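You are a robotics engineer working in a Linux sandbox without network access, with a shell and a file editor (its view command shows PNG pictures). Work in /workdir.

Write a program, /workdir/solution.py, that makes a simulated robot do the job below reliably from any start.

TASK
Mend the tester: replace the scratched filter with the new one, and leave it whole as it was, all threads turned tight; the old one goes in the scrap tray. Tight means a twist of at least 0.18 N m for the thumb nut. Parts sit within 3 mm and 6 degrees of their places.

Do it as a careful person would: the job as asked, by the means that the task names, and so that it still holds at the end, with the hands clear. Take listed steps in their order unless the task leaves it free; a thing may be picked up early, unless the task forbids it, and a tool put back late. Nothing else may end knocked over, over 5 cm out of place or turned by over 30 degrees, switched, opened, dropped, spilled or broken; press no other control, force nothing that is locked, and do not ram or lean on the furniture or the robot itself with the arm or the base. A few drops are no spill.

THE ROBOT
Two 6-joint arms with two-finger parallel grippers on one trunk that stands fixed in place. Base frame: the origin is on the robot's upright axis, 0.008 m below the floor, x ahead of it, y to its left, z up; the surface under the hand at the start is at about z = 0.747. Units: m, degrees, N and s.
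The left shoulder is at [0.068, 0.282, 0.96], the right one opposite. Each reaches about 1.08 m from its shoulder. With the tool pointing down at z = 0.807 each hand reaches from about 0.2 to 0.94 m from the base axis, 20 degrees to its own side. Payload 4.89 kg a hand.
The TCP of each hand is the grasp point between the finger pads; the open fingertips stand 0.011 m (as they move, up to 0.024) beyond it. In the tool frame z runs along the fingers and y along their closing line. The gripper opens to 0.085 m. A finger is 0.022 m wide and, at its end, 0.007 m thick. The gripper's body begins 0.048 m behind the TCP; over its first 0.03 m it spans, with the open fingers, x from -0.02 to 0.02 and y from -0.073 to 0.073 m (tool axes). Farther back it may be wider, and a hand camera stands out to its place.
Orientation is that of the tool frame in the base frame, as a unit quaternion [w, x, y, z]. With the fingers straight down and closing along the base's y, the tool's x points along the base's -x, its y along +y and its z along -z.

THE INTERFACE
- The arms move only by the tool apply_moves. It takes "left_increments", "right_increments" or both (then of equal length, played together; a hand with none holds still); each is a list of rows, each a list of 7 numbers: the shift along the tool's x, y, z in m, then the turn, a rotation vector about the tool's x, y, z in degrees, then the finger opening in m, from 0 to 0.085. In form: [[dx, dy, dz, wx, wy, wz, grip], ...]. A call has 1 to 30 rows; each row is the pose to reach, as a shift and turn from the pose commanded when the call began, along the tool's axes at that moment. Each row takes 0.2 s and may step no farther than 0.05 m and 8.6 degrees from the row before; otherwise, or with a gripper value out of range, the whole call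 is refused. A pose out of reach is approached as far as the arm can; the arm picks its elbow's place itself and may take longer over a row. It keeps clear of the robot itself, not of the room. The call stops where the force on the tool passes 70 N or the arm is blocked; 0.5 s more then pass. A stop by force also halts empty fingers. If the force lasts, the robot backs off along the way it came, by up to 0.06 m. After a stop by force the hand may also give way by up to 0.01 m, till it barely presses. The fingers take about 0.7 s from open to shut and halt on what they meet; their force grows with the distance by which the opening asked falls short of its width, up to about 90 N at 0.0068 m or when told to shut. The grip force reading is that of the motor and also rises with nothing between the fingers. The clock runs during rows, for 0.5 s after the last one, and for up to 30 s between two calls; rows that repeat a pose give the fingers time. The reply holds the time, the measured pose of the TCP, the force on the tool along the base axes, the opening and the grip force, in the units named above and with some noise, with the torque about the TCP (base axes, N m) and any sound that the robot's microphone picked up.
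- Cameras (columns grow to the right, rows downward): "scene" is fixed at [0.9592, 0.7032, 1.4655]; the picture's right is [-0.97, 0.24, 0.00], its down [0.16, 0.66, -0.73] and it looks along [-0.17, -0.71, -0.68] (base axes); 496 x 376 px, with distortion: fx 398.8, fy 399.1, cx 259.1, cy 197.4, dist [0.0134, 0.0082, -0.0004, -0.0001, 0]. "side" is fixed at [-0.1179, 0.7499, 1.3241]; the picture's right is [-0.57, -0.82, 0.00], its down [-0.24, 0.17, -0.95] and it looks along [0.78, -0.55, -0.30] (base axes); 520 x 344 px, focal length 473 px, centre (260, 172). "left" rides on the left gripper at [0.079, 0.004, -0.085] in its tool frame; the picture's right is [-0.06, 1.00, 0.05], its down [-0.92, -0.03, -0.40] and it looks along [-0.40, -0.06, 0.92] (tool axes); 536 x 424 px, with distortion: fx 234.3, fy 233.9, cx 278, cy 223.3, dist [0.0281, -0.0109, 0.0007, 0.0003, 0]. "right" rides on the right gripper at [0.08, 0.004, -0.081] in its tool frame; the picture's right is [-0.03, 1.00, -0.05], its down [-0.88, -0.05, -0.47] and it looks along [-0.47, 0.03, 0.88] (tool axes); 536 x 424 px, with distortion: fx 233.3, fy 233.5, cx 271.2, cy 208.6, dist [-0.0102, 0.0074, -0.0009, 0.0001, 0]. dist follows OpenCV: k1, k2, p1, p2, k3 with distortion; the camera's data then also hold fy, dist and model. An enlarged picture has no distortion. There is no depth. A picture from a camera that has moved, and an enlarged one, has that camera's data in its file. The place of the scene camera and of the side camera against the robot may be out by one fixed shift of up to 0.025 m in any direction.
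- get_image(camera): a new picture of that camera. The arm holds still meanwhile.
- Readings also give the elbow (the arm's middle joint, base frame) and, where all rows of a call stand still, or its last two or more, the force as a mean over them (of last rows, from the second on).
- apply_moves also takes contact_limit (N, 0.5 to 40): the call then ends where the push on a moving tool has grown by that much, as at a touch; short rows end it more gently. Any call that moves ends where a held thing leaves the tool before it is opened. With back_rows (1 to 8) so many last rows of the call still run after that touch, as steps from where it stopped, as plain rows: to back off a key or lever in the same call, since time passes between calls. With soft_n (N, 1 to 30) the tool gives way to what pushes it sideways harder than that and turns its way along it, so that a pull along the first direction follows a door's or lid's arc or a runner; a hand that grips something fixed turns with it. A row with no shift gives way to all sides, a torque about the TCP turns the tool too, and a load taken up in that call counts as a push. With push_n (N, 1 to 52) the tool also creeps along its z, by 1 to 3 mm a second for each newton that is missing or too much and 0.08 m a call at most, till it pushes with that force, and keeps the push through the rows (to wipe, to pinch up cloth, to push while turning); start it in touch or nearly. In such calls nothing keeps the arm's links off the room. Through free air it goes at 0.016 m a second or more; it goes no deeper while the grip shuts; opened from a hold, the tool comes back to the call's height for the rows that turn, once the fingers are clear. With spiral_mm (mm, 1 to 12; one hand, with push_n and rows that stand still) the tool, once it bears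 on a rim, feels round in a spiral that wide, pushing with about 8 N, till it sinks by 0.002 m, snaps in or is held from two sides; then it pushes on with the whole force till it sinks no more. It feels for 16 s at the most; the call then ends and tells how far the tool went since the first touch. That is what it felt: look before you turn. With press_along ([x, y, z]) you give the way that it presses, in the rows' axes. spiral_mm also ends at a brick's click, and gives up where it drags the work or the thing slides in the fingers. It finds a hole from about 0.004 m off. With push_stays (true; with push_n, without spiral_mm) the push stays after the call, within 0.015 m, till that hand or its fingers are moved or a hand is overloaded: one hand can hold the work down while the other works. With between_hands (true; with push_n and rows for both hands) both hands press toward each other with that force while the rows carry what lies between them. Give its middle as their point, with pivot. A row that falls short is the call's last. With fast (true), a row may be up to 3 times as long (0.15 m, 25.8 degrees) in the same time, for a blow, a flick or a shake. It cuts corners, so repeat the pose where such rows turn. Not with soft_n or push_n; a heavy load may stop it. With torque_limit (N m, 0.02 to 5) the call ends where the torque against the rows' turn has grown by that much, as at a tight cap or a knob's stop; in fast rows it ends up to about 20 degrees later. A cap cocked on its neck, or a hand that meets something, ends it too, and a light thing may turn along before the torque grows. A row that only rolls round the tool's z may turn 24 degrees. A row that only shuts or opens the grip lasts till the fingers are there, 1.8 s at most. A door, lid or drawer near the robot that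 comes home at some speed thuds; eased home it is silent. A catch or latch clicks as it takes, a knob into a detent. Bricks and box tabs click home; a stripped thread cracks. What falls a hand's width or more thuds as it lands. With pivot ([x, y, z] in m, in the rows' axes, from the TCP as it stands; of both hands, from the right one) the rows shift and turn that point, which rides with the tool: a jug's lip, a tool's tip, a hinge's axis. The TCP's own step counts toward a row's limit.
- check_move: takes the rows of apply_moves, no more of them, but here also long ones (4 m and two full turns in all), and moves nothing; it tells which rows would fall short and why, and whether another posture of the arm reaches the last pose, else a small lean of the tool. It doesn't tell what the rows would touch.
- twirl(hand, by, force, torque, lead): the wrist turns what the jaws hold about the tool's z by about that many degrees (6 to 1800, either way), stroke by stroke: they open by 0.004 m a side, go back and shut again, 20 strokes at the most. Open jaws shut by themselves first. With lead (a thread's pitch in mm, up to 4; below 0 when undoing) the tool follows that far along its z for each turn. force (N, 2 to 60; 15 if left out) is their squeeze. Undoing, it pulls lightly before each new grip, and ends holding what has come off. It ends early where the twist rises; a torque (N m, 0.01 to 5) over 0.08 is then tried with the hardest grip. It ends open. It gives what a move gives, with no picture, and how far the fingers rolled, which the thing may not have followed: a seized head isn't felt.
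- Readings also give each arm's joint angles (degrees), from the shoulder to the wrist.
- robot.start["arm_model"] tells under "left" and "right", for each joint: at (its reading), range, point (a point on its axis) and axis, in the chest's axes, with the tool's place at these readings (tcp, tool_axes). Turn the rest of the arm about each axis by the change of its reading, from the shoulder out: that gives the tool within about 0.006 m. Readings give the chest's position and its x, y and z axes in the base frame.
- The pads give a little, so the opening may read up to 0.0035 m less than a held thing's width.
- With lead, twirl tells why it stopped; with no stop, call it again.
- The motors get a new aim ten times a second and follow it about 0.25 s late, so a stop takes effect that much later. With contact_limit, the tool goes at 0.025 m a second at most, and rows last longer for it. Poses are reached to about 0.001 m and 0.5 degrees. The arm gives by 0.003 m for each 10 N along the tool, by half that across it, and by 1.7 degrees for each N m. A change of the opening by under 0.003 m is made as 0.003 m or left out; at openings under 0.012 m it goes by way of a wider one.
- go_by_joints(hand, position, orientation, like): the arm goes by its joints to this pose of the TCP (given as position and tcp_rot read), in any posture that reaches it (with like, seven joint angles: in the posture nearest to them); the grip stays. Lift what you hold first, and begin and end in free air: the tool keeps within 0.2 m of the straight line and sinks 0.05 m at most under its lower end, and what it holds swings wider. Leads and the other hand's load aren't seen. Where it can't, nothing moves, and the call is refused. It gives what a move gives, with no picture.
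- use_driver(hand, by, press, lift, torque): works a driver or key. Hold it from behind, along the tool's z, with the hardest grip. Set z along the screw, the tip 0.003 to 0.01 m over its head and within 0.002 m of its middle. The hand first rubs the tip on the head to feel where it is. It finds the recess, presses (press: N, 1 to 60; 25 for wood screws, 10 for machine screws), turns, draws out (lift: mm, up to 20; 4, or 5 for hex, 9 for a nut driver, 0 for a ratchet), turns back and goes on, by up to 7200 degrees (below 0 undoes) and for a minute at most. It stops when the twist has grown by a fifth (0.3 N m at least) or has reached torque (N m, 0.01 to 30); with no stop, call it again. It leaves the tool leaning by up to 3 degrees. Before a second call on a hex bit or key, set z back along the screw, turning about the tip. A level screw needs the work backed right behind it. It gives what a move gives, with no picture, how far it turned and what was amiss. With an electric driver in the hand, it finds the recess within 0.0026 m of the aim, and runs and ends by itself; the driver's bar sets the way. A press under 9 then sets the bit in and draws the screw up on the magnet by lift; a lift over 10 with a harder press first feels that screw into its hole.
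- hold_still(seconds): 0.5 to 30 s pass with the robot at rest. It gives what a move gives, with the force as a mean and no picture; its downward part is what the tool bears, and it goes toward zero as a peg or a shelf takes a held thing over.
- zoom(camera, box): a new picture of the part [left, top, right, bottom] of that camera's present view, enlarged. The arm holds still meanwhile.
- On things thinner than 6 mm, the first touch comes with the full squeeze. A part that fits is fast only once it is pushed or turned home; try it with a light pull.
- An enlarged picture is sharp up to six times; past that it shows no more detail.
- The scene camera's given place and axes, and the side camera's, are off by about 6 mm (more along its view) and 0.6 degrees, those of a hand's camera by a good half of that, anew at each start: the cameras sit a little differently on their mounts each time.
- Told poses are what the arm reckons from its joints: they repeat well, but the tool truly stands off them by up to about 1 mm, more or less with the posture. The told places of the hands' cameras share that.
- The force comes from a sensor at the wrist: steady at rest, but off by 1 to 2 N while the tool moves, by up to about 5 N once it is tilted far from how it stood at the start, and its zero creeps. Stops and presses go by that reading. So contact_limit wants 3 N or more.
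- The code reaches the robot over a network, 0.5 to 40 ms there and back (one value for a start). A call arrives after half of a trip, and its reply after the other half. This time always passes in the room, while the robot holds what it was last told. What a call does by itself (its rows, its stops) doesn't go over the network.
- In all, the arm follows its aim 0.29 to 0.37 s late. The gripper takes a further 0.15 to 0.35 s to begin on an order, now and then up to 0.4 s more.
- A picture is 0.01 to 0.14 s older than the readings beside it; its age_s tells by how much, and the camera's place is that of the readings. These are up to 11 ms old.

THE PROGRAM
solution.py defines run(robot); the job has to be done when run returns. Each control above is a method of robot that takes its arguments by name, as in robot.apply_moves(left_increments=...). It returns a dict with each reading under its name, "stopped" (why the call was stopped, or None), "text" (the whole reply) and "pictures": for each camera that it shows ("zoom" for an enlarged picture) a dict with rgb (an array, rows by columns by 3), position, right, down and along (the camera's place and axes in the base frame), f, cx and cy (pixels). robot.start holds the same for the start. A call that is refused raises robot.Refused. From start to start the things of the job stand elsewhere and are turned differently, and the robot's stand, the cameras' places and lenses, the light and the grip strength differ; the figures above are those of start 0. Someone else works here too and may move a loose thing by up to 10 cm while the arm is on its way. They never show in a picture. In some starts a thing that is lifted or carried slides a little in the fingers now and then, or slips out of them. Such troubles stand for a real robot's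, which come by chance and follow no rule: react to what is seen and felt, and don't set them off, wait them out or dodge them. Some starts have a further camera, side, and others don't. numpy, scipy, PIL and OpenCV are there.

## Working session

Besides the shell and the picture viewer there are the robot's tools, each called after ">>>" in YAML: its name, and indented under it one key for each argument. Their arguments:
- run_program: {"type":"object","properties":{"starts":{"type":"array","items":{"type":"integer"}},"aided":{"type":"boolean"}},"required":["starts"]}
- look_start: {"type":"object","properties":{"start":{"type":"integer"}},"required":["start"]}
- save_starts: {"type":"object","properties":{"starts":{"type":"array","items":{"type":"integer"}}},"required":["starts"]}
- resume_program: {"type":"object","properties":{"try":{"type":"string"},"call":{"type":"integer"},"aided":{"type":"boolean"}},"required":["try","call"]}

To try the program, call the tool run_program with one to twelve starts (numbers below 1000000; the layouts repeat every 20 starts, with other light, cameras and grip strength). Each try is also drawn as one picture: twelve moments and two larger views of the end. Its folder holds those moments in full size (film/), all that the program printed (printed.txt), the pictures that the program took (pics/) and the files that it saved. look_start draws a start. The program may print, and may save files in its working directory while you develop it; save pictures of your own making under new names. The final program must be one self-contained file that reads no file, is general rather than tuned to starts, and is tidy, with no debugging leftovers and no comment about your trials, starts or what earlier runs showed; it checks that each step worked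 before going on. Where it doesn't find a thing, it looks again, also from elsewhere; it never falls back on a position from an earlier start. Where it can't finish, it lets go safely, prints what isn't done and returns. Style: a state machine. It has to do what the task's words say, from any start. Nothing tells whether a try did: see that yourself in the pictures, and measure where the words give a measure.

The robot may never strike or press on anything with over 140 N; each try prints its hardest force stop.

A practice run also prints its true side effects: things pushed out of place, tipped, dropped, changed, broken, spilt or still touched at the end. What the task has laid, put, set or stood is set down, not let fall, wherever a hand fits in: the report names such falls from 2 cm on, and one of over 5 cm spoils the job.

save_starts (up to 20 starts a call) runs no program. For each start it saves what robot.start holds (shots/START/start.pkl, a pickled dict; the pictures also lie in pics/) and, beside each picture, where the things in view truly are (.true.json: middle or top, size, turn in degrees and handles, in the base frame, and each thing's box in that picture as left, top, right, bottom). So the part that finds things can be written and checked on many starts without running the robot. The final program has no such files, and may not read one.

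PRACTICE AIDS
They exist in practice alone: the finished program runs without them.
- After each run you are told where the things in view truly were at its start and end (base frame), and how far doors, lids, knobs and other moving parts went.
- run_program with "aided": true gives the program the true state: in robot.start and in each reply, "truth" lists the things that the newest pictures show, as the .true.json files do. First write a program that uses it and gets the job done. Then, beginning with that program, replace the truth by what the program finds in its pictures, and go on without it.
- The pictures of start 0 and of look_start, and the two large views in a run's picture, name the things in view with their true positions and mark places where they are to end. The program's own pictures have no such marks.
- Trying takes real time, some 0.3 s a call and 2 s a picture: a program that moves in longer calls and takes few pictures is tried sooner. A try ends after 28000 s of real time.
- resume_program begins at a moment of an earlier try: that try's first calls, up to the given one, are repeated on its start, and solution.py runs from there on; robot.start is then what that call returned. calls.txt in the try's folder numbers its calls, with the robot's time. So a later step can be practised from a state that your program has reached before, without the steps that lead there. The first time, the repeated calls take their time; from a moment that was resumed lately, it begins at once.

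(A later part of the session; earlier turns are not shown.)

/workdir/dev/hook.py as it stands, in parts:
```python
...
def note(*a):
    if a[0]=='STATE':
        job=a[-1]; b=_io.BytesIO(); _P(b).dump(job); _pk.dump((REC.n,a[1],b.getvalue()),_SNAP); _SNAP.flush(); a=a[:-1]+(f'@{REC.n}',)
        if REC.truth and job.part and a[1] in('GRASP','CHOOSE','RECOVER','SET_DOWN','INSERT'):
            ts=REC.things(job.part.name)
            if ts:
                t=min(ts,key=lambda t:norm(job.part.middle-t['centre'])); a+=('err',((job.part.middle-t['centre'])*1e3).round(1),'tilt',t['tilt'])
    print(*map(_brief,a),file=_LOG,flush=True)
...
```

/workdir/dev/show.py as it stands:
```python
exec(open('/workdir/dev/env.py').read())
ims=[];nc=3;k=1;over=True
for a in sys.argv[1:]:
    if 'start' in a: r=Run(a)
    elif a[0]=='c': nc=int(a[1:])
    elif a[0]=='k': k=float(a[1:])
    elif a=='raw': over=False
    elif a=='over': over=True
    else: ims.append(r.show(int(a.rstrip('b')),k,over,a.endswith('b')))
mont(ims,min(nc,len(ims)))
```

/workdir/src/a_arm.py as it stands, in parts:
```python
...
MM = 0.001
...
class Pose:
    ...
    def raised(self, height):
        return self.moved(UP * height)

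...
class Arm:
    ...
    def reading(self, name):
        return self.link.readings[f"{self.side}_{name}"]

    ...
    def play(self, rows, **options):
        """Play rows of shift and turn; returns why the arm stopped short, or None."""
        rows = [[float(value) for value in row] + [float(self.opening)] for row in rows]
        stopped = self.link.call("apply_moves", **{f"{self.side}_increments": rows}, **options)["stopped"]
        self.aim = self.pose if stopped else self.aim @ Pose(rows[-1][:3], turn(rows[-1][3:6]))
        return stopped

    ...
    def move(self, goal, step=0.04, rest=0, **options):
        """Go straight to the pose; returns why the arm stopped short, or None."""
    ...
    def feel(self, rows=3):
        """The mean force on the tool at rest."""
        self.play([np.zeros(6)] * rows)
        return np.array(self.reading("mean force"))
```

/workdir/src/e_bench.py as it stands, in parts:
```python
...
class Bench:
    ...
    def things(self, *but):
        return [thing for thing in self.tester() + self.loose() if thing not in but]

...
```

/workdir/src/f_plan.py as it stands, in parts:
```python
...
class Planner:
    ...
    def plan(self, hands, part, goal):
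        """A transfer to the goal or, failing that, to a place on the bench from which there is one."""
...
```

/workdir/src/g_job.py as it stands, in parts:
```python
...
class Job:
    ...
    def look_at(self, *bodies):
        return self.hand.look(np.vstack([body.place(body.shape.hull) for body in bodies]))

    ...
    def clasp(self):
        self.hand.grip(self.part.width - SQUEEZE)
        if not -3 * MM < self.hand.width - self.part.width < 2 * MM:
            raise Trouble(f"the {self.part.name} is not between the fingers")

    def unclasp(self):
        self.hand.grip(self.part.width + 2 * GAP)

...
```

```bash
cd /workdir && for s in 3 8 6 7 13 4; do echo == $s; awk '/STATE LIFT scratched/{c=1} /STATE CARRY scr/{c=0} c==1' runs/011_start$s/log.txt | cut -c1-150; done; tail -42 runs/011_start7/log.txt | grep -v ^track | cut -c1-170
```

```text
== 3
STATE LIFT scratched filter @233
   #234 t=394.6 r n=3 [0.0 0.0 -0.5|0 0 0|44.6] 693.4 -93.1 802.6 F 0.73 -0.11 2.15 Tz -0.09 w 47.9 28.8 j -26
   #235 t=395.9 r n=3 [0.0 0.0 -0.5|0 0 0|44.6] 693.4 -93.1 802.6 F 1.14 -0.14 0.68 Tz -0.04 w 47.9 28.5 j -26
   #236 t=397.1 r n=3 [0.0 0.0 -0.5|0 0 0|44.6] 693.4 -93.1 802.6 F 0.86 0.32 -0.2 Tz 0.03 w 47.9 28.2 j -26
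   #237 t=398.4 r n=3 [0.0 0.0 -0.5|0 0 0|44.6] 693.4 -93.1 802.6 F 0.67 0.23 -2.39 Tz 0.01 w 47.9 27.9 j -26
   #238 t=399.6 r n=3 [0.0 0.0 -0.5|0 0 0|44.6] 693.4 -93.1 802.6 F 0.32 0.13 -2.9 Tz -0.03 w 47.9 28.5 j -26
   #239 t=400.9 r n=3 [0.0 0.0 -0.5|0 0 0|44.6] 693.4 -93.1 802.6 F 0.59 0.49 -5.53 Tz 0.05 w 47.9 28.2 j -26
   #240 t=406.5 r n=24 [-0.0 0.0 -3.6|0 -0 0|44.6] 693.7 -93.4 804.7 F 0.7 -1.2 -9.3 Tz -0.01 w 47.9 28.4 j -25
   #241 t=407.7 r n=3 [0.0 0.0 0.0|0 0 0|44.6] 693.5 -93.0 804.7 F 0.39 -0.41 -9.99 Tz 0.01 w 47.9 27.6 j -25
loose 9.63 [([0.694, -0.094, 0.808], -102.0, 0)]
   #242 t=412.4 r n=20 [-0.1 0.0 -93.8|0 -0 0|44.6] cont=7.0 694.2 -93.0 901.6 F 0.7 -0.3 -12.7 Tz 0.0 w 47.9 28.2 j -26
== 8
STATE LIFT scratched filter @228
   #229 t=383.2 l n=3 [0.0 0.0 -0.5|0 0 0|45.3] 694.7 46.9 815.5 F -3.09 -1.53 2.48 Tz 0.02 w 48.8 19.0 j -41
   #230 t=384.4 l n=3 [0.0 0.0 -0.5|0 0 0|45.3] 694.8 46.9 815.5 F -3.1 -1.65 2.54 Tz 0.01 w 48.8 18.6 j -41
   #231 t=385.7 l n=3 [0.0 0.0 -0.5|0 0 0|45.3] 695.2 47.3 815.5 F -2.23 -1.71 0.22 Tz 0.03 w 48.8 18.5 j -41
   #232 t=386.9 l n=3 [0.0 0.0 -0.5|0 0 0|45.3] 695.4 47.2 815.6 F -2.01 -1.3 -0.06 Tz 0.04 w 48.8 19.0 j -41
   #233 t=388.2 l n=3 [0.0 0.0 -0.5|0 0 0|45.3] 695.4 47.3 815.6 F -0.63 -0.55 -2.62 Tz 0.04 w 48.8 18.9 j -41
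   #234 t=389.5 l n=3 [0.0 0.0 -0.5|0 0 0|45.3] 695.4 47.3 815.6 F -0.62 -0.05 -2.97 Tz 0.04 w 48.8 18.4 j -41
   #235 t=394.9 l n=24 [0.0 0.0 -3.6|-0 -0 0|45.3] 696.0 47.4 819.2 F -0.2 0.2 -4.4 Tz 0.01 w 48.8 19.2 j -41
   #236 t=396.2 l n=3 [0.0 0.0 0.0|0 0 0|45.3] 696.0 47.4 819.2 F -0.46 -0.06 -4.19 Tz 0.01 w 48.8 18.7 j -41
loose 4.680000000000001 [([0.696, 0.048, 0.824], -91.0, 0)]
   #237 t=400.9 l n=20 [0.0 0.1 -90.4|-0 -0 -0|45.3] cont=7.0 695.5 47.4 911.0 F -0.7 -0.6 -4.4 Tz 0.01 w 48.8 18.7 j -41
== 6
STATE LIFT scratched filter @257
   #258 t=451.1 r n=3 [0.0 0.0 -0.5|0 0 0|46.7] 704.7 -54.0 815.6 F -0.06 -0.17 2.7 Tz 0.05 w 50.8 32.7 j -34
   #259 t=452.4 r n=3 [0.0 0.0 -0.5|0 0 0|46.7] 704.7 -54.0 815.6 F 0.55 0.04 0.58 Tz 0.03 w 50.8 32.6 j -34
   #260 t=453.7 r n=3 [0.0 0.0 -0.5|0 0 0|46.7] 704.7 -54.0 815.6 F 0.28 -0.06 -0.05 Tz 0.01 w 50.8 32.6 j -34
   #261 t=455.0 r n=3 [0.0 0.0 -0.5|0 0 0|46.7] 704.7 -54.0 815.6 F 0.49 0.12 -2.47 Tz -0.03 w 50.8 32.0 j -34
   #262 t=456.3 r n=3 [0.0 0.0 -0.5|0 0 0|46.7] 704.7 -54.0 815.7 F 0.12 0.02 -3.09 Tz 0.05 w 50.8 32.8 j -34
   #263 t=457.6 r n=3 [0.0 0.0 -0.5|0 0 0|46.7] 704.7 -54.0 815.7 F 0.34 0.16 -5.38 Tz 0.02 w 50.8 32.2 j -34
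   #264 t=463.1 r n=24 [-0.0 -0.0 -3.6|0 0 0|46.7] 704.6 -53.9 821.2 F 0.7 0.1 -0.3 Tz 0.01 w 50.8 32.2 j -34
   #265 t=464.3 r n=3 [0.0 0.0 0.0|0 0 0|46.7] 704.6 -53.9 820.9 F 0.61 0.1 -0.34 Tz 0.01 w 50.8 32.4 j -34
loose 0.8500000000000001 [([0.705, -0.054, 0.822], -79.0, 0)]
   #266 t=469.0 r n=20 [-0.1 -0.1 -93.6|-0 -0 -0|46.7] cont=7.0 704.2 -54.1 914.7 F 0.6 0.0 -0.7 Tz 0.0 w 50.8 32.3 j -34
== 7
STATE LIFT scratched filter @237
   #238 t=408.9 r n=3 [0.0 0.0 -0.5|0 0 0|45.9] 788.3 92.9 798.0 F -0.68 -0.24 2.28 Tz -0.01 w 49.2 35.9 j -13
   #239 t=410.2 r n=3 [0.0 0.0 -0.5|0 0 0|45.9] 788.3 92.9 798.0 F -0.27 -0.08 0.32 Tz 0.0 w 49.2 35.4 j -13
   #240 t=411.4 r n=3 [0.0 0.0 -0.5|0 0 0|45.9] 788.3 92.9 798.0 F -0.38 -0.22 -0.32 Tz -0.05 w 49.2 35.6 j -13
   #241 t=412.7 r n=3 [0.0 0.0 -0.5|0 0 0|45.9] 788.3 92.9 798.0 F -0.24 -0.15 -2.56 Tz 0.0 w 49.2 35.5 j -13
   #242 t=414.0 r n=3 [0.0 0.0 -0.5|0 0 0|45.9] 788.3 92.9 798.0 F -0.58 -0.27 -3.32 Tz -0.03 w 49.2 35.2 j -13
   #243 t=415.2 r n=3 [0.0 0.0 -0.5|0 0 0|45.9] 788.3 92.9 798.3 F -0.42 -0.21 -4.97 Tz -0.01 w 49.2 35.3 j -13
   #244 t=420.7 r n=24 [0.0 -0.0 -3.6|-0 0 0|45.9] 788.6 93.1 803.2 F -0.4 -0.2 -0.7 Tz 0.0 w 49.2 35.9 j -13
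   #245 t=422.0 r n=3 [0.0 0.0 0.0|0 0 0|45.9] 788.6 93.1 803.2 F -0.19 -0.22 -0.44 Tz -0.01 w 49.2 36.2 j -13
loose 0.07 [([0.789, 0.093, 0.804], -111.0, 0)]
   #246 t=426.6 r n=20 [0.1 -0.0 -91.6|0 -0 -0|45.9] cont=7.0 789.3 93.2 894.7 F -0.2 -0.3 -0.7 Tz -0.02 w 49.2 35.7 j -13
== 13
STATE LIFT scratched filter @246
   #247 t=409.3 l n=3 [0.0 0.0 -0.5|0 0 0|45.2] 641.0 284.3 813.6 F -0.04 0.45 2.93 Tz 0.0 w 48.8 17.5 j -45
   #248 t=410.5 l n=3 [0.0 0.0 -0.5|0 0 0|45.2] 641.0 284.3 813.6 F 0.25 0.31 0.47 Tz -0.01 w 48.8 17.0 j -45
   #249 t=411.7 l n=3 [0.0 0.0 -0.5|0 0 0|45.2] 641.0 284.3 813.6 F -0.12 0.36 0.12 Tz 0.0 w 48.8 17.2 j -45
   #250 t=413.0 l n=3 [0.0 0.0 -0.5|0 0 0|45.2] 641.0 284.2 814.5 F -0.16 0.34 -1.29 Tz 0.0 w 48.8 17.5 j -45
   #251 t=414.2 l n=3 [0.0 0.0 -0.5|0 0 0|45.2] 641.0 284.2 814.5 F -0.22 0.32 -0.72 Tz 0.01 w 48.8 17.7 j -45
   #252 t=415.4 l n=3 [0.0 0.0 -0.5|0 0 0|45.2] 641.0 284.2 815.3 F -0.1 0.35 -0.85 Tz 0.0 w 48.8 17.3 j -45
   #253 t=420.8 l n=24 [0.0 0.0 -3.6|-0 -0 0|45.2] 641.3 283.9 818.7 F -0.6 -0.8 0.2 Tz -0.01 w 48.8 17.2 j -45
   #254 t=422.0 l n=3 [0.0 0.0 0.0|0 0 0|45.2] 641.3 284.0 818.7 F -0.52 -0.7 0.16 Tz -0.01 w 48.8 17.5 j -45
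loose -0.04000000000000001 [([0.641, 0.283, 0.819], -75.0, 0)]
   #255 t=426.7 l n=20 [0.1 0.0 -91.4|0 0 -0|45.2] cont=7.0 641.3 284.2 910.4 F -0.9 -0.6 -0.6 Tz -0.03 w 48.8 17.3 j -45
== 4
STATE LIFT scratched filter @236
   #237 t=409.3 r n=3 [0.0 0.0 -0.5|0 0 0|46.1] 734.1 89.6 799.3 F -0.31 -0.15 2.91 Tz 0.03 w 49.7 17.1 j -30
   #238 t=410.6 r n=3 [0.0 0.0 -0.5|0 0 0|46.1] 734.1 89.6 799.3 F 0.07 0.01 1.31 Tz 0.04 w 49.7 17.0 j -30
   #239 t=411.9 r n=3 [0.0 0.0 -0.5|0 0 0|46.1] 734.1 89.6 799.3 F 0.03 -0.12 0.42 Tz 0.03 w 49.7 16.5 j -30
   #240 t=413.2 r n=3 [0.0 0.0 -0.5|0 0 0|46.1] 734.1 89.6 799.5 F 0.09 -0.07 -1.08 Tz 0.03 w 49.7 16.4 j -30
   #241 t=414.5 r n=3 [0.0 0.0 -0.5|0 0 0|46.1] 734.3 89.6 799.8 F 0.06 -0.22 -0.71 Tz 0.03 w 49.7 16.7 j -30
   #242 t=415.8 r n=3 [0.0 0.0 -0.5|0 0 0|46.1] 734.4 89.6 800.5 F -0.02 -0.24 -0.96 Tz 0.03 w 49.7 16.8 j -30
   #243 t=421.3 r n=24 [0.0 0.0 -3.6|-0 -0 0|46.1] 734.3 89.5 804.1 F 0.0 -0.5 -0.6 Tz 0.01 w 49.7 16.8 j -30
   #244 t=422.6 r n=3 [0.0 0.0 0.0|0 0 0|46.1] 734.3 89.5 804.2 F 0.08 -0.35 -0.32 Tz 0.02 w 49.7 16.5 j -30
loose 0.65 [([0.734, 0.09, 0.805], -92.0, 0)]
   #245 t=427.2 r n=20 [0.0 0.0 -94.0|0 -0 0|46.1] cont=7.0 734.5 89.3 898.3 F 0.1 -0.2 -0.5 Tz 0.02 w 49.7 16.7 j -30
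   #259 zoom right [207, 159, 334, 259]
part [ 0.02 -0.31  0.  ] 0.64 0.99 1.0
STATE GRASP new filter @259 err [ 0.1  0.1 -0.5] tilt 0
   #260 t=446.6 r n=1 [0.0 0.0 0.0|0 0 0|57.2] 897.8 -57.7 808.1 F -0.03 -0.5 -0.35 Tz -0.01 w 57.1 0.0 j -34
   #261 t=448.1 r n=4 [-0.5 -0.3 30.9|0 0 -0|57.2] 898.6 -56.9 776.3 F 0.1 -0.4 0.0 Tz -0.01 w 57.1 0.1 j -34
   #262 t=449.6 r n=4 [-0.1 -0.1 10.8|0 -0 -0|57.2] cont=4.0 898.6 -57.0 766.1 F 0.1 -0.2 -0.2 Tz 0.01 w 57.1 0.0 j -34
   #263 t=450.8 r n=3 [0.0 0.0 0.0|0 0 0|57.2] 898.6 -57.0 766.3 F 0.23 -0.18 -0.2 Tz 0.01 w 57.1 0.0 j -34
   #264 t=452.3 r n=1 [0.0 0.0 0.0|0 0 0|45.2] 898.6 -57.0 766.5 F 0.25 -0.21 0.02 Tz 0.0 w 49.9 42.6 j -34
   #265 zoom right [192, 183, 349, 307]
hold new filter [ 1.14 -0.22 -1.58] [ 0.   -0.17  0.  ] 0.75 0.98 0.94
STATE LIFT new filter @265
   #266 t=454.6 r n=8 [-0.0 0.0 -30.0|0 0 0|45.2] cont=7.0 899.1 -56.9 796.8 F 0.2 0.0 -1.1 Tz -0.03 w 49.9 42.9 j -34
STATE CARRY new filter @266
   #267 t=457.8 r n=12 [-42.8 181.5 -102.8|0 0 10|45.2] 789.2 93.3 898.2 F -0.18 -0.5 -0.5 Tz -0.01 w 49.9 42.9 j -13
   #268 get_image right
   #269 zoom right [190, 182, 350, 308]
hold new filter [ 1.69 -0.08 -4.78] [ 0.   -2.47  0.  ] 0.64 0.89 0.95
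STATE INSERT new filter @269 err [-3.  -1.9  6.1] tilt 0
   #270 zoom right [95, 45, 436, 314]
tester [0.18 0.04 0.  ] -0.0 0.85
   #271 t=459.6 r n=4 [-2.8 0.1 12.7|-0 2 0|45.2] 790.6 95.8 885.6 F -0.05 -0.19 -0.33 Tz 0.0 w 49.9 42.6 j -13
   #272 zoom right [180, 172, 360, 314]
   #273 t=460.9 r n=3 [0.0 0.0 0.0|0 0 0|45.2] 790.7 95.8 885.6 F 0.29 0.03 -0.48 Tz 0.0 w 49.9 42.5 j -13
   #274 t=463.9 r n=12 [-0.6 -0.2 10.8|-0 0 0|45.2] cont=3.0 791.2 95.2 875.7 F 0.1 0.2 -0.3 Tz 0.01 w 49.9 42.6 j -13
entered [ -0.2636  -0.2918 -10.5208]
   #275 t=468.3 r n=17 [-3.7 0.1 77.8|-0 0 0|45.2] cont=6.0 791.8 95.2 801.3 F 0.0 0.2 0.4 Tz 0.02 w 49.6 42.4 j -13 stopped:row 17 ): the force on the tool changed by as
TROUBLE it does not go on
real time 628 cpu 17
```

```bash
cd /workdir && awk '/STATE APPROACH scratched/{c=1} /STATE LIFT scr/{c=0} c==1' runs/011_start3/log.txt | grep -v ^track| cut -c1-150; awk '/STATE APPROACH scratched/{c=1} c==1' runs/011_start8/log.txt | grep -v '^track\|n=3 .0.0 0.0 -0.5'| cut -c1-170; ls runs/011_start3/film
```

```text
STATE APPROACH scratched filter @222
   #223 t=378.2 r n=4 [0.7 0.3 -100.2|-0 0 -0|85.0] 773.7 98.5 908.0 F -0.1 0.0 -0.7 Tz -0.01 w 85.3 0.1 j 123
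   #224 t=383.3 r n=22 [-198.7 -60.4 -4.4|1 -0 -138|85.0] 693.9 -92.8 910.3 F 0.64 -0.35 -0.5 Tz 0.01 w 85.3 0.0 j -26
   #225 get_image right
   #226 zoom right [122, 83, 444, 339]
tester [-0.45 -0.06  0.  ] -0.05 0.86
   #227 zoom right [236, 162, 343, 246]
part [0.05 0.07 0.  ] 0.75 0.85 1.0
STATE GRASP scratched filter @227 err [ 0.5 -0.2 -0.2] tilt 0
   #228 t=384.9 r n=1 [0.0 0.0 0.0|0 0 0|56.6] 693.8 -92.8 910.3 F 0.81 -0.31 -0.33 Tz 0.01 w 57.2 0.0 j -26
   #229 t=386.1 r n=3 [0.4 0.2 17.3|0 0 0|56.6] 693.4 -93.0 892.9 F 0.0 0.6 -0.1 Tz 0.03 w 57.2 0.1 j -26
   #230 t=390.8 r n=20 [0.1 -0.1 91.7|0 0 -0|56.6] cont=4.0 693.4 -92.7 801.7 F 0.7 0.4 -0.3 Tz 0.02 w 57.2 0.1 j -26
   #231 t=392.0 r n=3 [0.0 0.0 0.0|0 0 0|56.6] 693.3 -92.7 801.7 F 0.67 0.35 -0.36 Tz 0.01 w 57.2 0.2 j -26
   #232 t=393.3 r n=1 [0.0 0.0 0.0|0 0 0|44.6] 693.4 -93.1 802.6 F 0.98 -0.24 0.96 Tz 0.01 w 47.9 28.6 j -26
   #233 zoom right [214, 213, 379, 344]
hold scratched filter [ 0.02 -0.09  1.57] [-0.   -0.95 -0.  ] 0.64 0.9 0.93
STATE APPROACH scratched filter @217
   #218 t=369.0 l n=4 [1.5 -1.1 -99.6|0 0 -0|85.0] 759.2 256.8 919.6 F -0.4 0.0 -0.4 Tz -0.01 w 85.1 0.1 j -88
   #219 t=371.7 l n=10 [-210.5 -60.3 -7.3|-0 -1 -30|85.0] 695.5 46.4 924.3 F -0.59 -0.11 0.16 Tz 0.01 w 85.1 0.1 j -41
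   #220 get_image left
   #221 zoom left [130, 87, 431, 325]
tester [-0.09 -0.07  0.  ] -0.03 0.83
   #222 zoom left [221, 158, 328, 242]
part [-0.04  0.14  0.  ] 0.85 0.9 0.95
STATE GRASP scratched filter @222 err [ 0.1  0.3 -0.2] tilt 0
   #223 t=373.4 l n=1 [0.0 0.0 0.0|0 0 0|57.3] 695.5 46.5 924.3 F -0.59 0.15 0.18 Tz 0.01 w 57.2 0.1 j -41
   #224 t=374.7 l n=3 [0.3 -0.1 17.2|0 0 0|57.3] 695.0 47.2 906.6 F -0.5 -0.5 0.1 Tz 0.02 w 57.2 0.1 j -41
   #225 t=379.4 l n=20 [-0.0 -0.1 93.0|0 -0 0|57.3] cont=4.0 695.4 47.2 814.0 F -0.6 -0.3 0.5 Tz 0.02 w 57.2 0.1 j -41
   #226 t=380.6 l n=3 [0.0 0.0 0.0|0 0 0|57.3] 695.4 47.2 814.1 F -0.89 -0.22 0.49 Tz 0.02 w 57.2 0.1 j -41
   #227 t=381.9 l n=1 [0.0 0.0 0.0|0 0 0|45.3] 694.7 46.8 815.5 F -2.2 -0.57 2.51 Tz 0.03 w 48.8 19.0 j -41
   #228 zoom left [201, 209, 355, 331]
hold scratched filter [ 0.57 -0.02 -1.44] [-0.   -3.51 -0.  ] 0.63 0.78 0.92
STATE LIFT scratched filter @228
   #235 t=394.9 l n=24 [0.0 0.0 -3.6|-0 -0 0|45.3] 696.0 47.4 819.2 F -0.2 0.2 -4.4 Tz 0.01 w 48.8 19.2 j -41
   #236 t=396.2 l n=3 [0.0 0.0 0.0|0 0 0|45.3] 696.0 47.4 819.2 F -0.46 -0.06 -4.19 Tz 0.01 w 48.8 18.7 j -41
loose 4.680000000000001 [([0.696, 0.048, 0.824], -91.0, 0)]
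   #237 t=400.9 l n=20 [0.0 0.1 -90.4|-0 -0 -0|45.3] cont=7.0 695.5 47.4 911.0 F -0.7 -0.6 -4.4 Tz 0.01 w 48.8 18.7 j -41
STATE CARRY scratched filter @237
   #238 t=402.2 l n=3 [-0.0 0.3 -30.0|0 0 0|45.3] 695.7 47.6 940.9 F -0.6 -0.3 -4.3 Tz 0.01 w 48.8 19.0 j -41
   #239 t=405.6 l n=13 [-220.7 -140.0 0.1|3 3 -88|45.3] 681.3 -213.6 941.0 F -0.8 0.0 0.1 Tz 0.01 w 48.8 18.9 j 63 heard:thud
   #240 t=407.8 l n=8 [-17.4 -20.3 119.1|-0 -0 -0|45.3] 699.4 -226.8 820.6 F -0.77 -0.57 0.13 Tz 0.0 w 48.8 19.1 j 63
   #241 get_image left
   #242 zoom left [199, 208, 357, 333]
hold scratched filter [ 0.54 -0.17 -0.53] [ 0.   -1.07  0.  ] 0.65 0.64 0.93
STATE SET_DOWN scratched filter @242 err [-1.8 -1.2  3.2] tilt 4
   #243 t=408.8 l n=1 [-1.1 0.2 5.4|-0 1 -0|45.3] 700.4 -226.2 815.5 F -0.9 -0.6 0.5 Tz 0.01 w 48.8 18.2 j 63
   #244 t=410.9 l n=7 [-1.9 0.0 25.9|0 -0 -0|45.3] cont=4.0 700.2 -225.8 790.7 F -1.4 0.0 2.8 Tz 0.03 w 48.8 19.3 j 63
   #245 t=412.5 l n=10 [-0.5 -0.1 8.3|0 -0 -0|45.3] cont=3.0 699.8 -226.0 789.2 F -1.0 -0.5 1.3 Tz 0.03 w 48.8 18.8 j 63 stopped:row 6 ( the force on the tool changed by 
down [0.1069 0.3478 3.7501]
STATE RELEASE scratched filter @245
   #246 t=413.8 l n=1 [0.0 0.0 0.0|0 0 0|57.3] 699.8 -226.0 789.2 F -0.77 -0.39 0.59 Tz 0.03 w 58.1 0.1 j 63
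   #247 t=415.1 l n=3 [2.5 0.1 -30.1|-0 0 -0|57.3] 700.2 -226.4 818.7 F -1.1 -0.8 0.0 Tz 0.0 w 58.1 0.2 j 63
STATE CHOOSE scratched filter @247 err [-1.7 -1.4  0.1] tilt 0
STATE APPROACH new filter @247
   #248 t=420.1 l n=21 [-76.9 119.2 -12.2|-5 -3 133|85.0] 713.6 -84.8 825.3 F -0.5 -0.73 0.0 Tz 0.0 w 85.1 0.0 j -77
   #249 get_image left
seek new filter [(array([ 0.771, -0.169,  0.759]), 0.78, 1.0, 0.37), (array([ 0.771, -0.169,  0.759]), 0.78, 1.0, 0.37), (array([ 0.771, -0.17 ,  0.759]), 0.76, 1.0, 0.37
   #250 zoom left [320, 267, 429, 353]
part [-0.3   0.63  0.  ] 0.68 0.76 0.38
STATE APPROACH new filter @250
   #251 t=422.0 l n=3 [-0.2 -0.3 -59.9|-0 0 -0|85.0] 713.4 -85.0 885.3 F -0.5 -0.3 -0.2 Tz 0.0 w 85.1 0.2 j -77
   #252 t=426.9 l n=21 [373.2 -428.6 -196.8|0 0 -106|85.0] 397.7 389.6 1077.8 F -0.54 -0.08 -0.01 Tz -0.01 w 85.1 0.1 j -18
   #253 t=431.6 r n=20 [-288.8 445.3 139.5|-0 0 -127|85.0] 689.7 55.3 941.0 F -0.73 0.07 -0.37 Tz 0.0 w 85.1 0.0 j -99
   #254 zoom right [118, 40, 407, 269]
   #255 t=435.7 r n=17 [-112.3 59.8 -40.0|-0 -0 100|85.0] 574.7 109.5 981.0 F -0.57 -0.05 -0.37 Tz 0.0 w 85.1 0.0 j 9
   #256 zoom right [70, 147, 261, 298]
   #257 t=438.4 r n=10 [-0.2 -219.9 -0.1|0 0 -0|85.0] 672.4 -87.1 980.6 F -0.78 0.31 -0.37 Tz 0.01 w 85.1 0.1 j -9
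   #258 zoom right [253, 138, 438, 284]
   #259 t=442.5 r n=17 [-78.2 100.2 40.0|0 -0 100|85.0] 698.1 37.2 940.3 F -0.69 -0.31 -0.33 Tz 0.01 w 85.1 0.1 j 99
   #260 zoom right [116, 41, 413, 276]
calibrated right [4.7 0.1 1.2] [ 0.66 -0.82 -0.09] 0.23238897396630934 0.9487232557304327
TROUBLE the tester is not where it seemed to be
real time 629 cpu 17
00_0s.png
01_28s.png
02_48s.png
03_77s.png
04_101s.png
05_121s.png
06_151s.png
07_181s.png
08_229s.png
09_291s.png
10_343s.png
11_422s.png
```

View /workdir/runs/011_start3/film.png

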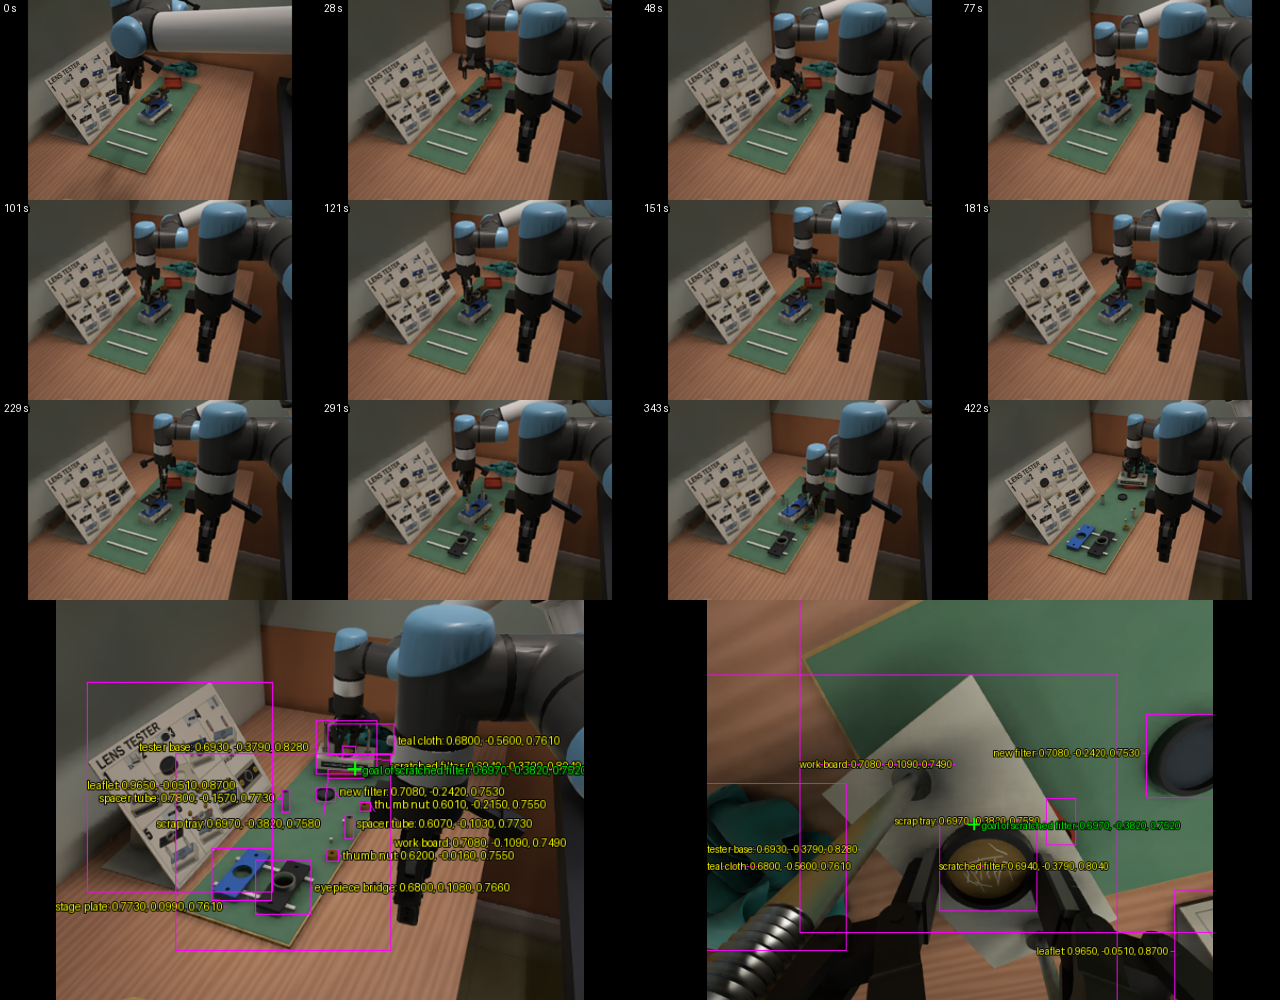

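```bash
cd /workdir && grep -A3 "STATE INSERT new" runs/011_start{4,6,7,13}/log.txt | grep zoom; python dev/show.py 011_start7 c2 raw k1.4 270 011_start3 227 233 011_start6 292
```

```text
runs/011_start4/log.txt-   #271 zoom right [60, 45, 399, 313]
runs/011_start6/log.txt-   #292 zoom right [116, 64, 438, 319]
runs/011_start7/log.txt-   #270 zoom right [95, 45, 436, 314]
runs/011_start13/log.txt-   #281 zoom left [101, 17, 478, 315]
```

View /workdir/dev/a.png

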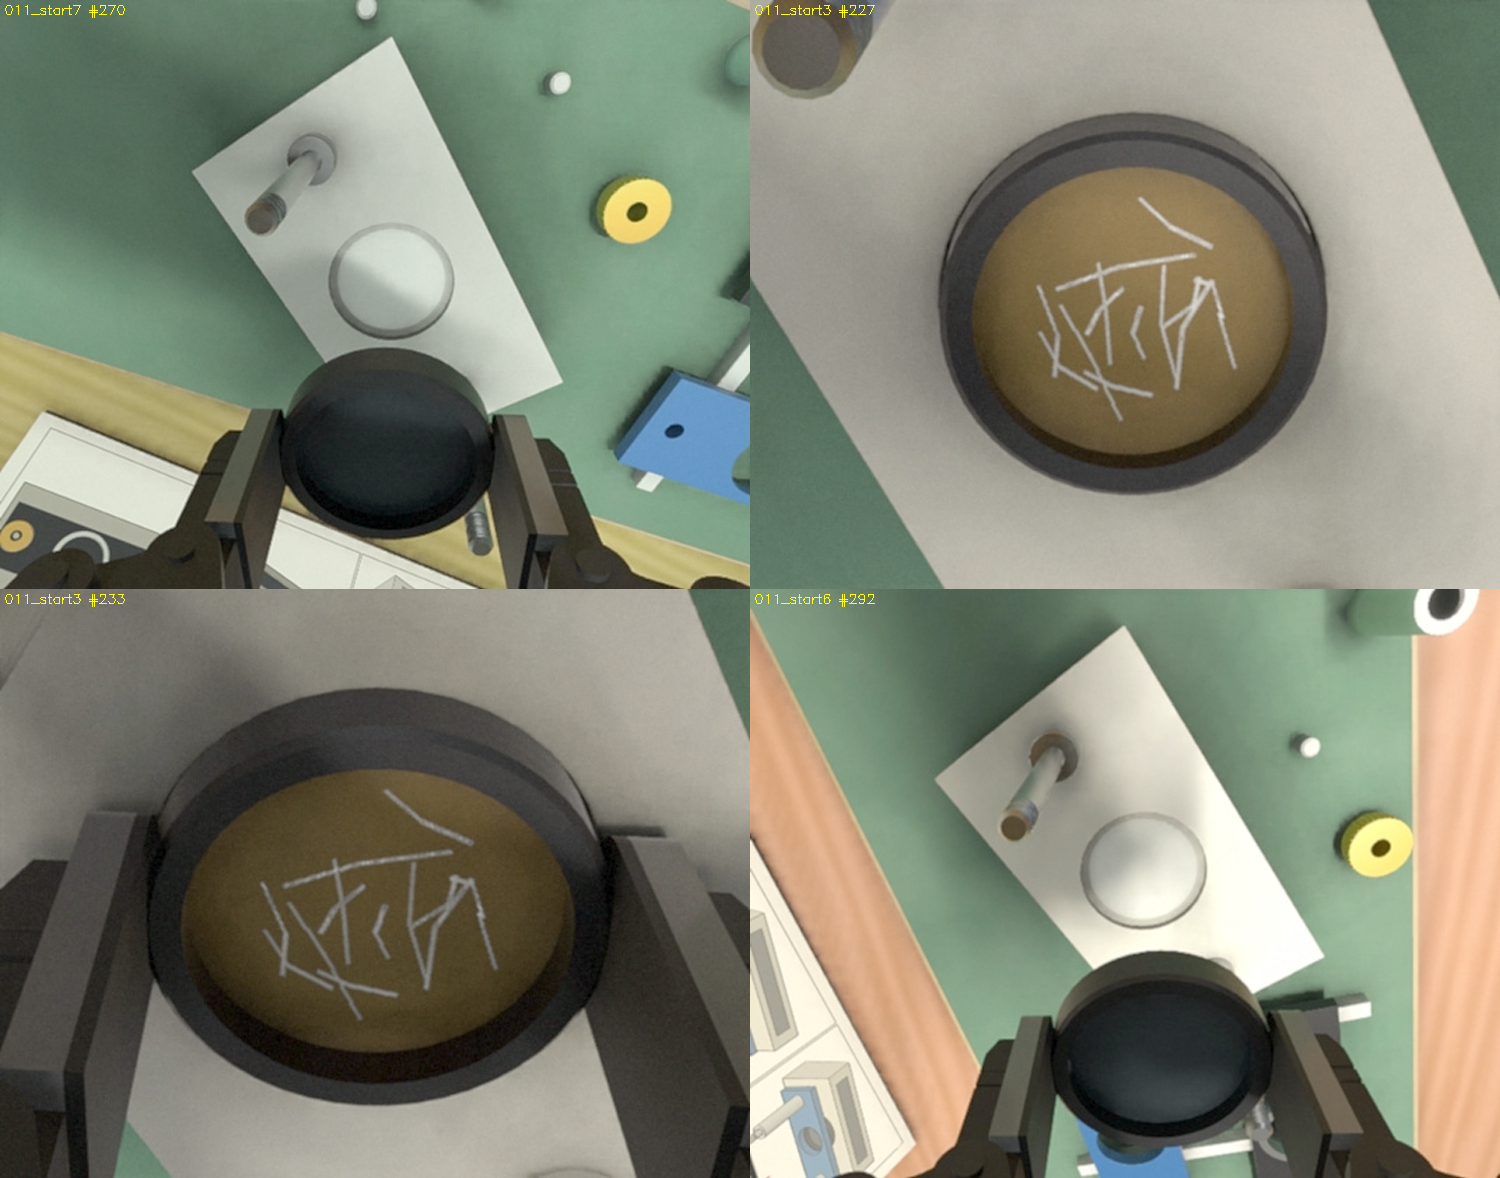

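```bash
cd /workdir && cut -c1-170 runs/009_start6/log.txt | head -60; awk '/STATE INSERT new/{c=1} /STATE CHOOSE new/{c=0} c==1' runs/011_start6/log.txt | cut -c1-170
```

```text
   #309 t=576.5 r n=3 [0.0 0.0 -1.8|0 0 0|45.8] 703.3 -55.3 815.8 F 1.2 0.48 -1.6 Tz 0.01 w 50.5 39.5 j -50
[-0.01, 0.22, 0.01] [([0.704, -0.054, 0.797], -81.0, 0)] [([0.704, -0.054, 0.822], -82.0, 0)]
   #310 zoom right [219, 204, 365, 320]
   #311 t=577.9 r n=3 [0.0 0.0 0.0|0 0 3|45.8] 703.4 -55.2 816.2 F 0.83 0.14 -2.35 Tz 0.11 w 50.5 39.1 j -47
[0.0, 0.11, 0.11] [([0.704, -0.054, 0.797], -84.0, 0)] [([0.704, -0.054, 0.822], -82.0, 0)]
   #312 t=579.1 r n=3 [0.0 0.0 0.0|0 0 3|45.8] 703.5 -55.2 816.7 F 1.08 0.6 -0.93 Tz 0.14 w 50.5 39.3 j -44
[-0.05, 0.17, 0.14] [([0.704, -0.054, 0.798], -87.0, 0)] [([0.704, -0.054, 0.822], -82.0, 0)]
   #313 t=580.4 r n=3 [0.0 0.0 0.0|0 0 3|45.8] 703.4 -55.2 816.8 F 0.89 0.57 0.31 Tz 0.13 w 50.5 39.4 j -41
[-0.01, 0.13, 0.13] [([0.704, -0.054, 0.798], -90.0, 0)] [([0.704, -0.054, 0.822], -82.0, 0)]
   #314 t=581.7 r n=3 [0.0 0.0 0.0|0 0 -3|45.8] 703.5 -55.2 816.8 F 0.85 -0.01 0.15 Tz -0.17 w 50.5 39.1 j -43
[0.0, 0.09, -0.17] [([0.704, -0.054, 0.798], -88.0, 0)] [([0.704, -0.054, 0.822], -82.0, 0)]
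   #315 t=583.0 r n=3 [0.0 0.0 0.0|0 0 -3|45.8] 703.5 -55.2 816.8 F 0.96 0.08 0.12 Tz -0.16 w 50.5 39.3 j -46
[-0.02, 0.16, -0.16] [([0.704, -0.054, 0.798], -85.0, 0)] [([0.704, -0.054, 0.822], -82.0, 0)]
   #316 t=584.3 r n=3 [0.0 0.0 0.0|0 0 -3|45.8] 703.5 -55.3 816.7 F 1.03 -0.04 0.02 Tz -0.17 w 50.5 39.2 j -49
[-0.01, 0.13, -0.17] [([0.704, -0.054, 0.798], -82.0, 0)] [([0.704, -0.054, 0.822], -82.0, 0)]
   #317 t=585.5 r n=3 [0.0 0.0 0.0|0 0 -3|45.8] 703.5 -55.3 816.7 F 0.78 0.25 -0.26 Tz -0.14 w 50.5 39.0 j -52
[-0.01, 0.14, -0.14] [([0.704, -0.054, 0.798], -79.0, 0)] [([0.704, -0.054, 0.822], -82.0, 0)]
   #318 t=586.8 r n=3 [0.0 0.0 0.0|0 0 -3|45.8] 703.6 -55.3 816.7 F 0.94 0.16 0.15 Tz -0.13 w 50.5 39.1 j -55
[-0.06, 0.16, -0.13] [([0.704, -0.054, 0.798], -76.0, 0)] [([0.704, -0.054, 0.822], -82.0, 0)]
   #319 t=588.1 r n=3 [0.0 0.0 0.0|0 0 -3|45.8] 703.6 -55.3 816.7 F 1.1 0.13 -0.02 Tz -0.12 w 50.5 39.4 j -58
[-0.04, 0.14, -0.12] [([0.704, -0.054, 0.798], -73.0, 0)] [([0.704, -0.054, 0.822], -82.0, 0)]
   #320 t=589.4 r n=3 [0.0 0.0 0.0|0 0 8|45.8] 703.5 -55.3 816.6 F 0.91 0.38 0.09 Tz 0.16 w 50.5 39.7 j -51
[-0.05, 0.2, 0.16] [([0.704, -0.054, 0.798], -80.0, 0)] [([0.704, -0.054, 0.822], -82.0, 0)]
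   #321 t=590.7 r n=3 [0.0 0.0 0.0|0 2 0|45.8] 703.5 -54.9 816.9 F 2.89 2.48 -1.09 Tz 0.02 w 50.5 39.7 j -50
[0.02, 0.07, 0.02] [([0.704, -0.054, 0.798], -80.0, 1)] [([0.704, -0.054, 0.822], -82.0, 0)]
   #322 t=592.0 r n=3 [0.0 0.0 0.0|0 -4 0|45.8] 703.1 -56.1 816.9 F 0.6 -0.63 0.08 Tz 0.0 w 49.9 39.1 j -51
[-0.16, 0.24, 0.0] [([0.704, -0.054, 0.798], -80.0, 0)] [([0.704, -0.054, 0.822], -82.0, 0)]
   #323 t=593.2 r n=3 [0.0 0.0 0.0|0 2 0|45.8] 703.4 -55.5 816.9 F 1.44 0.92 0.11 Tz -0.06 w 49.9 39.5 j -50
[0.03, 0.04, -0.06] [([0.704, -0.054, 0.798], -80.0, 1)] [([0.704, -0.054, 0.822], -82.0, 0)]
   #324 t=594.5 r n=3 [0.0 0.0 -2.0|0 0 0|45.8] 703.5 -55.5 816.9 F 1.36 0.92 -4.06 Tz -0.01 w 49.9 39.0 j -50
[-0.03, 0.14, -0.01] [([0.704, -0.054, 0.798], -80.0, 1)] [([0.704, -0.054, 0.822], -82.0, 0)]
   #325 zoom right [220, 204, 365, 319]
   #326 t=595.9 r n=3 [0.0 0.0 3.8|0 0 0|45.8] 703.5 -55.5 816.9 F -0.28 -0.03 1.44 Tz -0.02 w 49.9 39.3 j -50
[-0.05, 0.07, -0.02] [([0.704, -0.054, 0.798], -80.0, 1)] [([0.704, -0.054, 0.822], -82.0, 0)]
   #327 t=597.1 r n=1 [0.0 0.0 0.0|0 0 0|60.0] 703.1 -55.5 815.6 F 0.74 0.13 0.92 Tz 0.0 w 60.0 0.1 j -50
   #328 t=598.4 r n=3 [0.0 0.0 -0.5|0 0 0|60.0] 703.1 -55.5 815.6 F 1.0 0.2 0.12 Tz 0.01 w 60.0 0.2 j -50
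[-0.05, 0.17, 0.01] [([0.704, -0.054, 0.798], -80.0, 1)] [([0.704, -0.054, 0.822], -82.0, 0)]
   #329 t=599.7 r n=1 [0.0 0.0 0.0|0 0 0|48.0] 703.1 -55.5 815.6 F 0.99 0.2 0.22 Tz 0.01 w 49.9 12.9 j -50
   #330 t=601.4 r n=5 [0.0 0.0 -4.0|0 0 0|48.0] 703.5 -55.4 819.7 F 1.11 0.35 -1.23 Tz 0.0 w 49.9 12.9 j -50
[-0.01, 0.17, 0.0] [([0.704, -0.054, 0.802], -80.0, 1)] [([0.704, -0.054, 0.822], -82.0, 0)]
real time 63 cpu 1
STATE INSERT new filter @291 err [-0.8 -1.3  0.7] tilt 1
   #292 zoom right [116, 64, 438, 319]
tester [-0.12 -0.19  0.  ] 2.69 0.82
   #293 t=504.5 r n=4 [-0.2 0.1 9.7|-0 1 -3|45.8] 705.5 -54.1 910.9 F 0.84 0.15 0.33 Tz 0.03 w 50.8 39.9 j -52
   #294 zoom right [209, 188, 376, 319]
   #295 t=505.8 r n=3 [0.0 0.0 0.0|0 0 0|45.8] 705.5 -54.1 910.9 F 0.82 0.18 0.33 Tz 0.03 w 50.8 39.8 j -52
   #296 t=508.9 r n=12 [0.1 0.2 11.0|0 -0 -0|45.8] cont=3.0 705.3 -54.4 900.2 F 0.9 -0.1 0.1 Tz 0.04 w 50.8 40.1 j -52
entered [  0.5043  -0.391  -10.7851]
   #297 t=513.0 r n=17 [0.2 0.1 79.3|0 0 -0|45.8] cont=6.0 705.5 -54.3 820.8 F 0.6 0.7 0.6 Tz 0.04 w 50.8 40.1 j -52
   #298 t=515.5 r n=12 [0.0 0.2 10.0|-0 -0 -0|45.8] cont=4.0 704.8 -53.9 815.5 F 0.9 0.4 1.4 Tz 0.03 w 50.8 39.8 j -52 stopped:row 10 ): the force on the tool changed by 
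down [0.0043 0.109  1.7668]
   #299 t=516.6 r n=2 [0.0 0.0 1.0|0 0 0|45.8] 704.8 -54.0 815.5 F 1.0 0.1 3.2 Tz 0.04 w 50.8 40.0 j -52
down [0.0043 0.009  1.7668]
   #300 t=517.7 r n=2 [0.0 0.0 1.0|0 0 0|45.8] 704.9 -54.0 815.4 F -0.1 0.0 5.5 Tz 0.04 w 50.8 40.2 j -52
down [0.1043 0.009  1.6668]
   #301 t=518.8 r n=2 [0.0 0.0 1.0|0 0 0|45.8] 704.9 -54.0 815.4 F -0.1 -0.5 7.5 Tz 0.06 w 50.8 40.1 j -52
down [0.1043 0.009  1.6668]
   #302 t=519.8 r n=2 [0.0 0.0 1.0|0 0 0|45.8] 704.9 -54.0 815.4 F -0.8 -0.7 9.5 Tz 0.05 w 50.8 40.6 j -52
down [0.1043 0.009  1.6668]
   #303 t=520.7 r n=1 [0.0 -0.0 -3.9|-0 -0 -0|45.8] 704.8 -54.0 815.5 F 0.9 0.4 1.4 Tz 0.03 w 50.8 40.2 j -52
STATE RELEASE new filter @303
   #304 t=522.0 r n=1 [0.0 0.0 0.0|0 0 0|57.8] 704.8 -54.0 815.5 F 0.87 0.31 0.86 Tz 0.03 w 58.3 0.0 j -52
   #305 t=524.1 r n=7 [0.1 -0.4 -101.0|-0 -0 -0|57.8] 705.1 -54.0 916.3 F 0.6 0.0 -0.4 Tz -0.01 w 58.3 0.1 j -52
```

```bash
cd /workdir && cat > dev/exp2.py <<'E'
def experiment(job):
    h=job.hand; pick=job.plan.pick.raised(2.5*MM)
    def go(*r,n=3): h.play([list(r)]*n); note(h.reading('ft_torque'),REC.things('scratched filter'),REC.things('tester base'))
    job.unclasp(); h.move(pick.raised(0.09)); h.move(pick,step=5*MM,contact_limit=4.0); h.feel(); job.clasp(); go(0,0,0,0,0,0)
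    job.look_at(job.part)
    for k in range(10): go(0,0,-0.5*MM,0,0,0)
    job.look_at(job.part)
E
python dev/build.py exp=dev/exp2.py resume=011_start3:227
```

```text
resume (227, 'GRASP')
1548 lines
```

>>> resume_program:
  try: "011_start3"
  call: 227
  aided: true

```text
start 3: the program ran to its end; ended at 407 s after 18 calls; force stops 0; side effects: pt worn is still touched; picture: runs/012_start3/film.png
truly, at the start (base frame, m): tester base middle [0.694, -0.093, 0.808], turned -108.0 degrees; new filter middle [0.708, -0.242, 0.753], turned -136.0 degrees; stage plate middle [0.694, -0.093, 0.794], turned -108.0 degrees; eyepiece bridge middle [0.694, -0.093, 0.858], turned -108.0 degrees; spacer tube middle [0.711, -0.04, 0.823], turned -108.0 degrees; spacer tube middle [0.676, -0.147, 0.823], turned -108.0 degrees; thumb nut middle [0.711, -0.04, 0.864], turned 18.0 degrees; thumb nut middle [0.676, -0.147, 0.864], turned 85.0 degrees; scratched filter middle [0.694, -0.093, 0.783], turned -108.0 degrees; scrap top [0.694, -0.381, 0.752], turned -72.0 degrees; scrap tray middle [0.694, -0.381, 0.759], turned -72.0 degrees; teal cloth middle [0.68, -0.56, 0.761], its own corners [[0.677, -0.517, 0.742], [0.594, -0.523, 0.756], [0.658, -0.51, 0.791], [0.815, -0.571, 0.738]], 18% lying open; yellow t-shirt middle [0.739, 0.515, 0.769], its own corners (two of the hem, then the upper outer ends) [[0.738, 0.594, 0.739], [0.743, 0.522, 0.739], [0.639, 0.47, 0.739], [0.819, 0.566, 0.739]], the middle of its top edge [0.713, 0.432, 0.742], 21% lying open; work board middle [0.708, -0.109, 0.749], turned -95.0 degrees
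truly, at the end (base frame, m): tester base middle [0.693, -0.093, 0.808], turned -108.0 degrees; new filter middle [0.708, -0.242, 0.753], turned -136.0 degrees; stage plate middle [0.773, 0.099, 0.761], turned -95.0 degrees; eyepiece bridge middle [0.68, 0.108, 0.766], turned -95.0 degrees; spacer tube middle [0.78, -0.157, 0.773], turned -81.0 degrees; spacer tube middle [0.607, -0.103, 0.773], turned -111.0 degrees; thumb nut middle [0.601, -0.215, 0.755], turned 173.0 degrees; thumb nut middle [0.62, -0.016, 0.755], turned -139.0 degrees; scratched filter middle [0.693, -0.093, 0.784], turned -108.0 degrees; scrap top [0.694, -0.382, 0.752], turned -72.0 degrees; work board middle [0.708, -0.109, 0.749], turned -95.0 degrees; leaflet middle [0.965, -0.051, 0.87], turned -94.0 degrees; scrap tray middle [0.694, -0.382, 0.759], turned -72.0 degrees; mirror stem middle [0.572, -0.242, 0.45], turned -45.0 degrees; work board middle [0.691, -0.015, 0.408], turned -93.0 degrees
```

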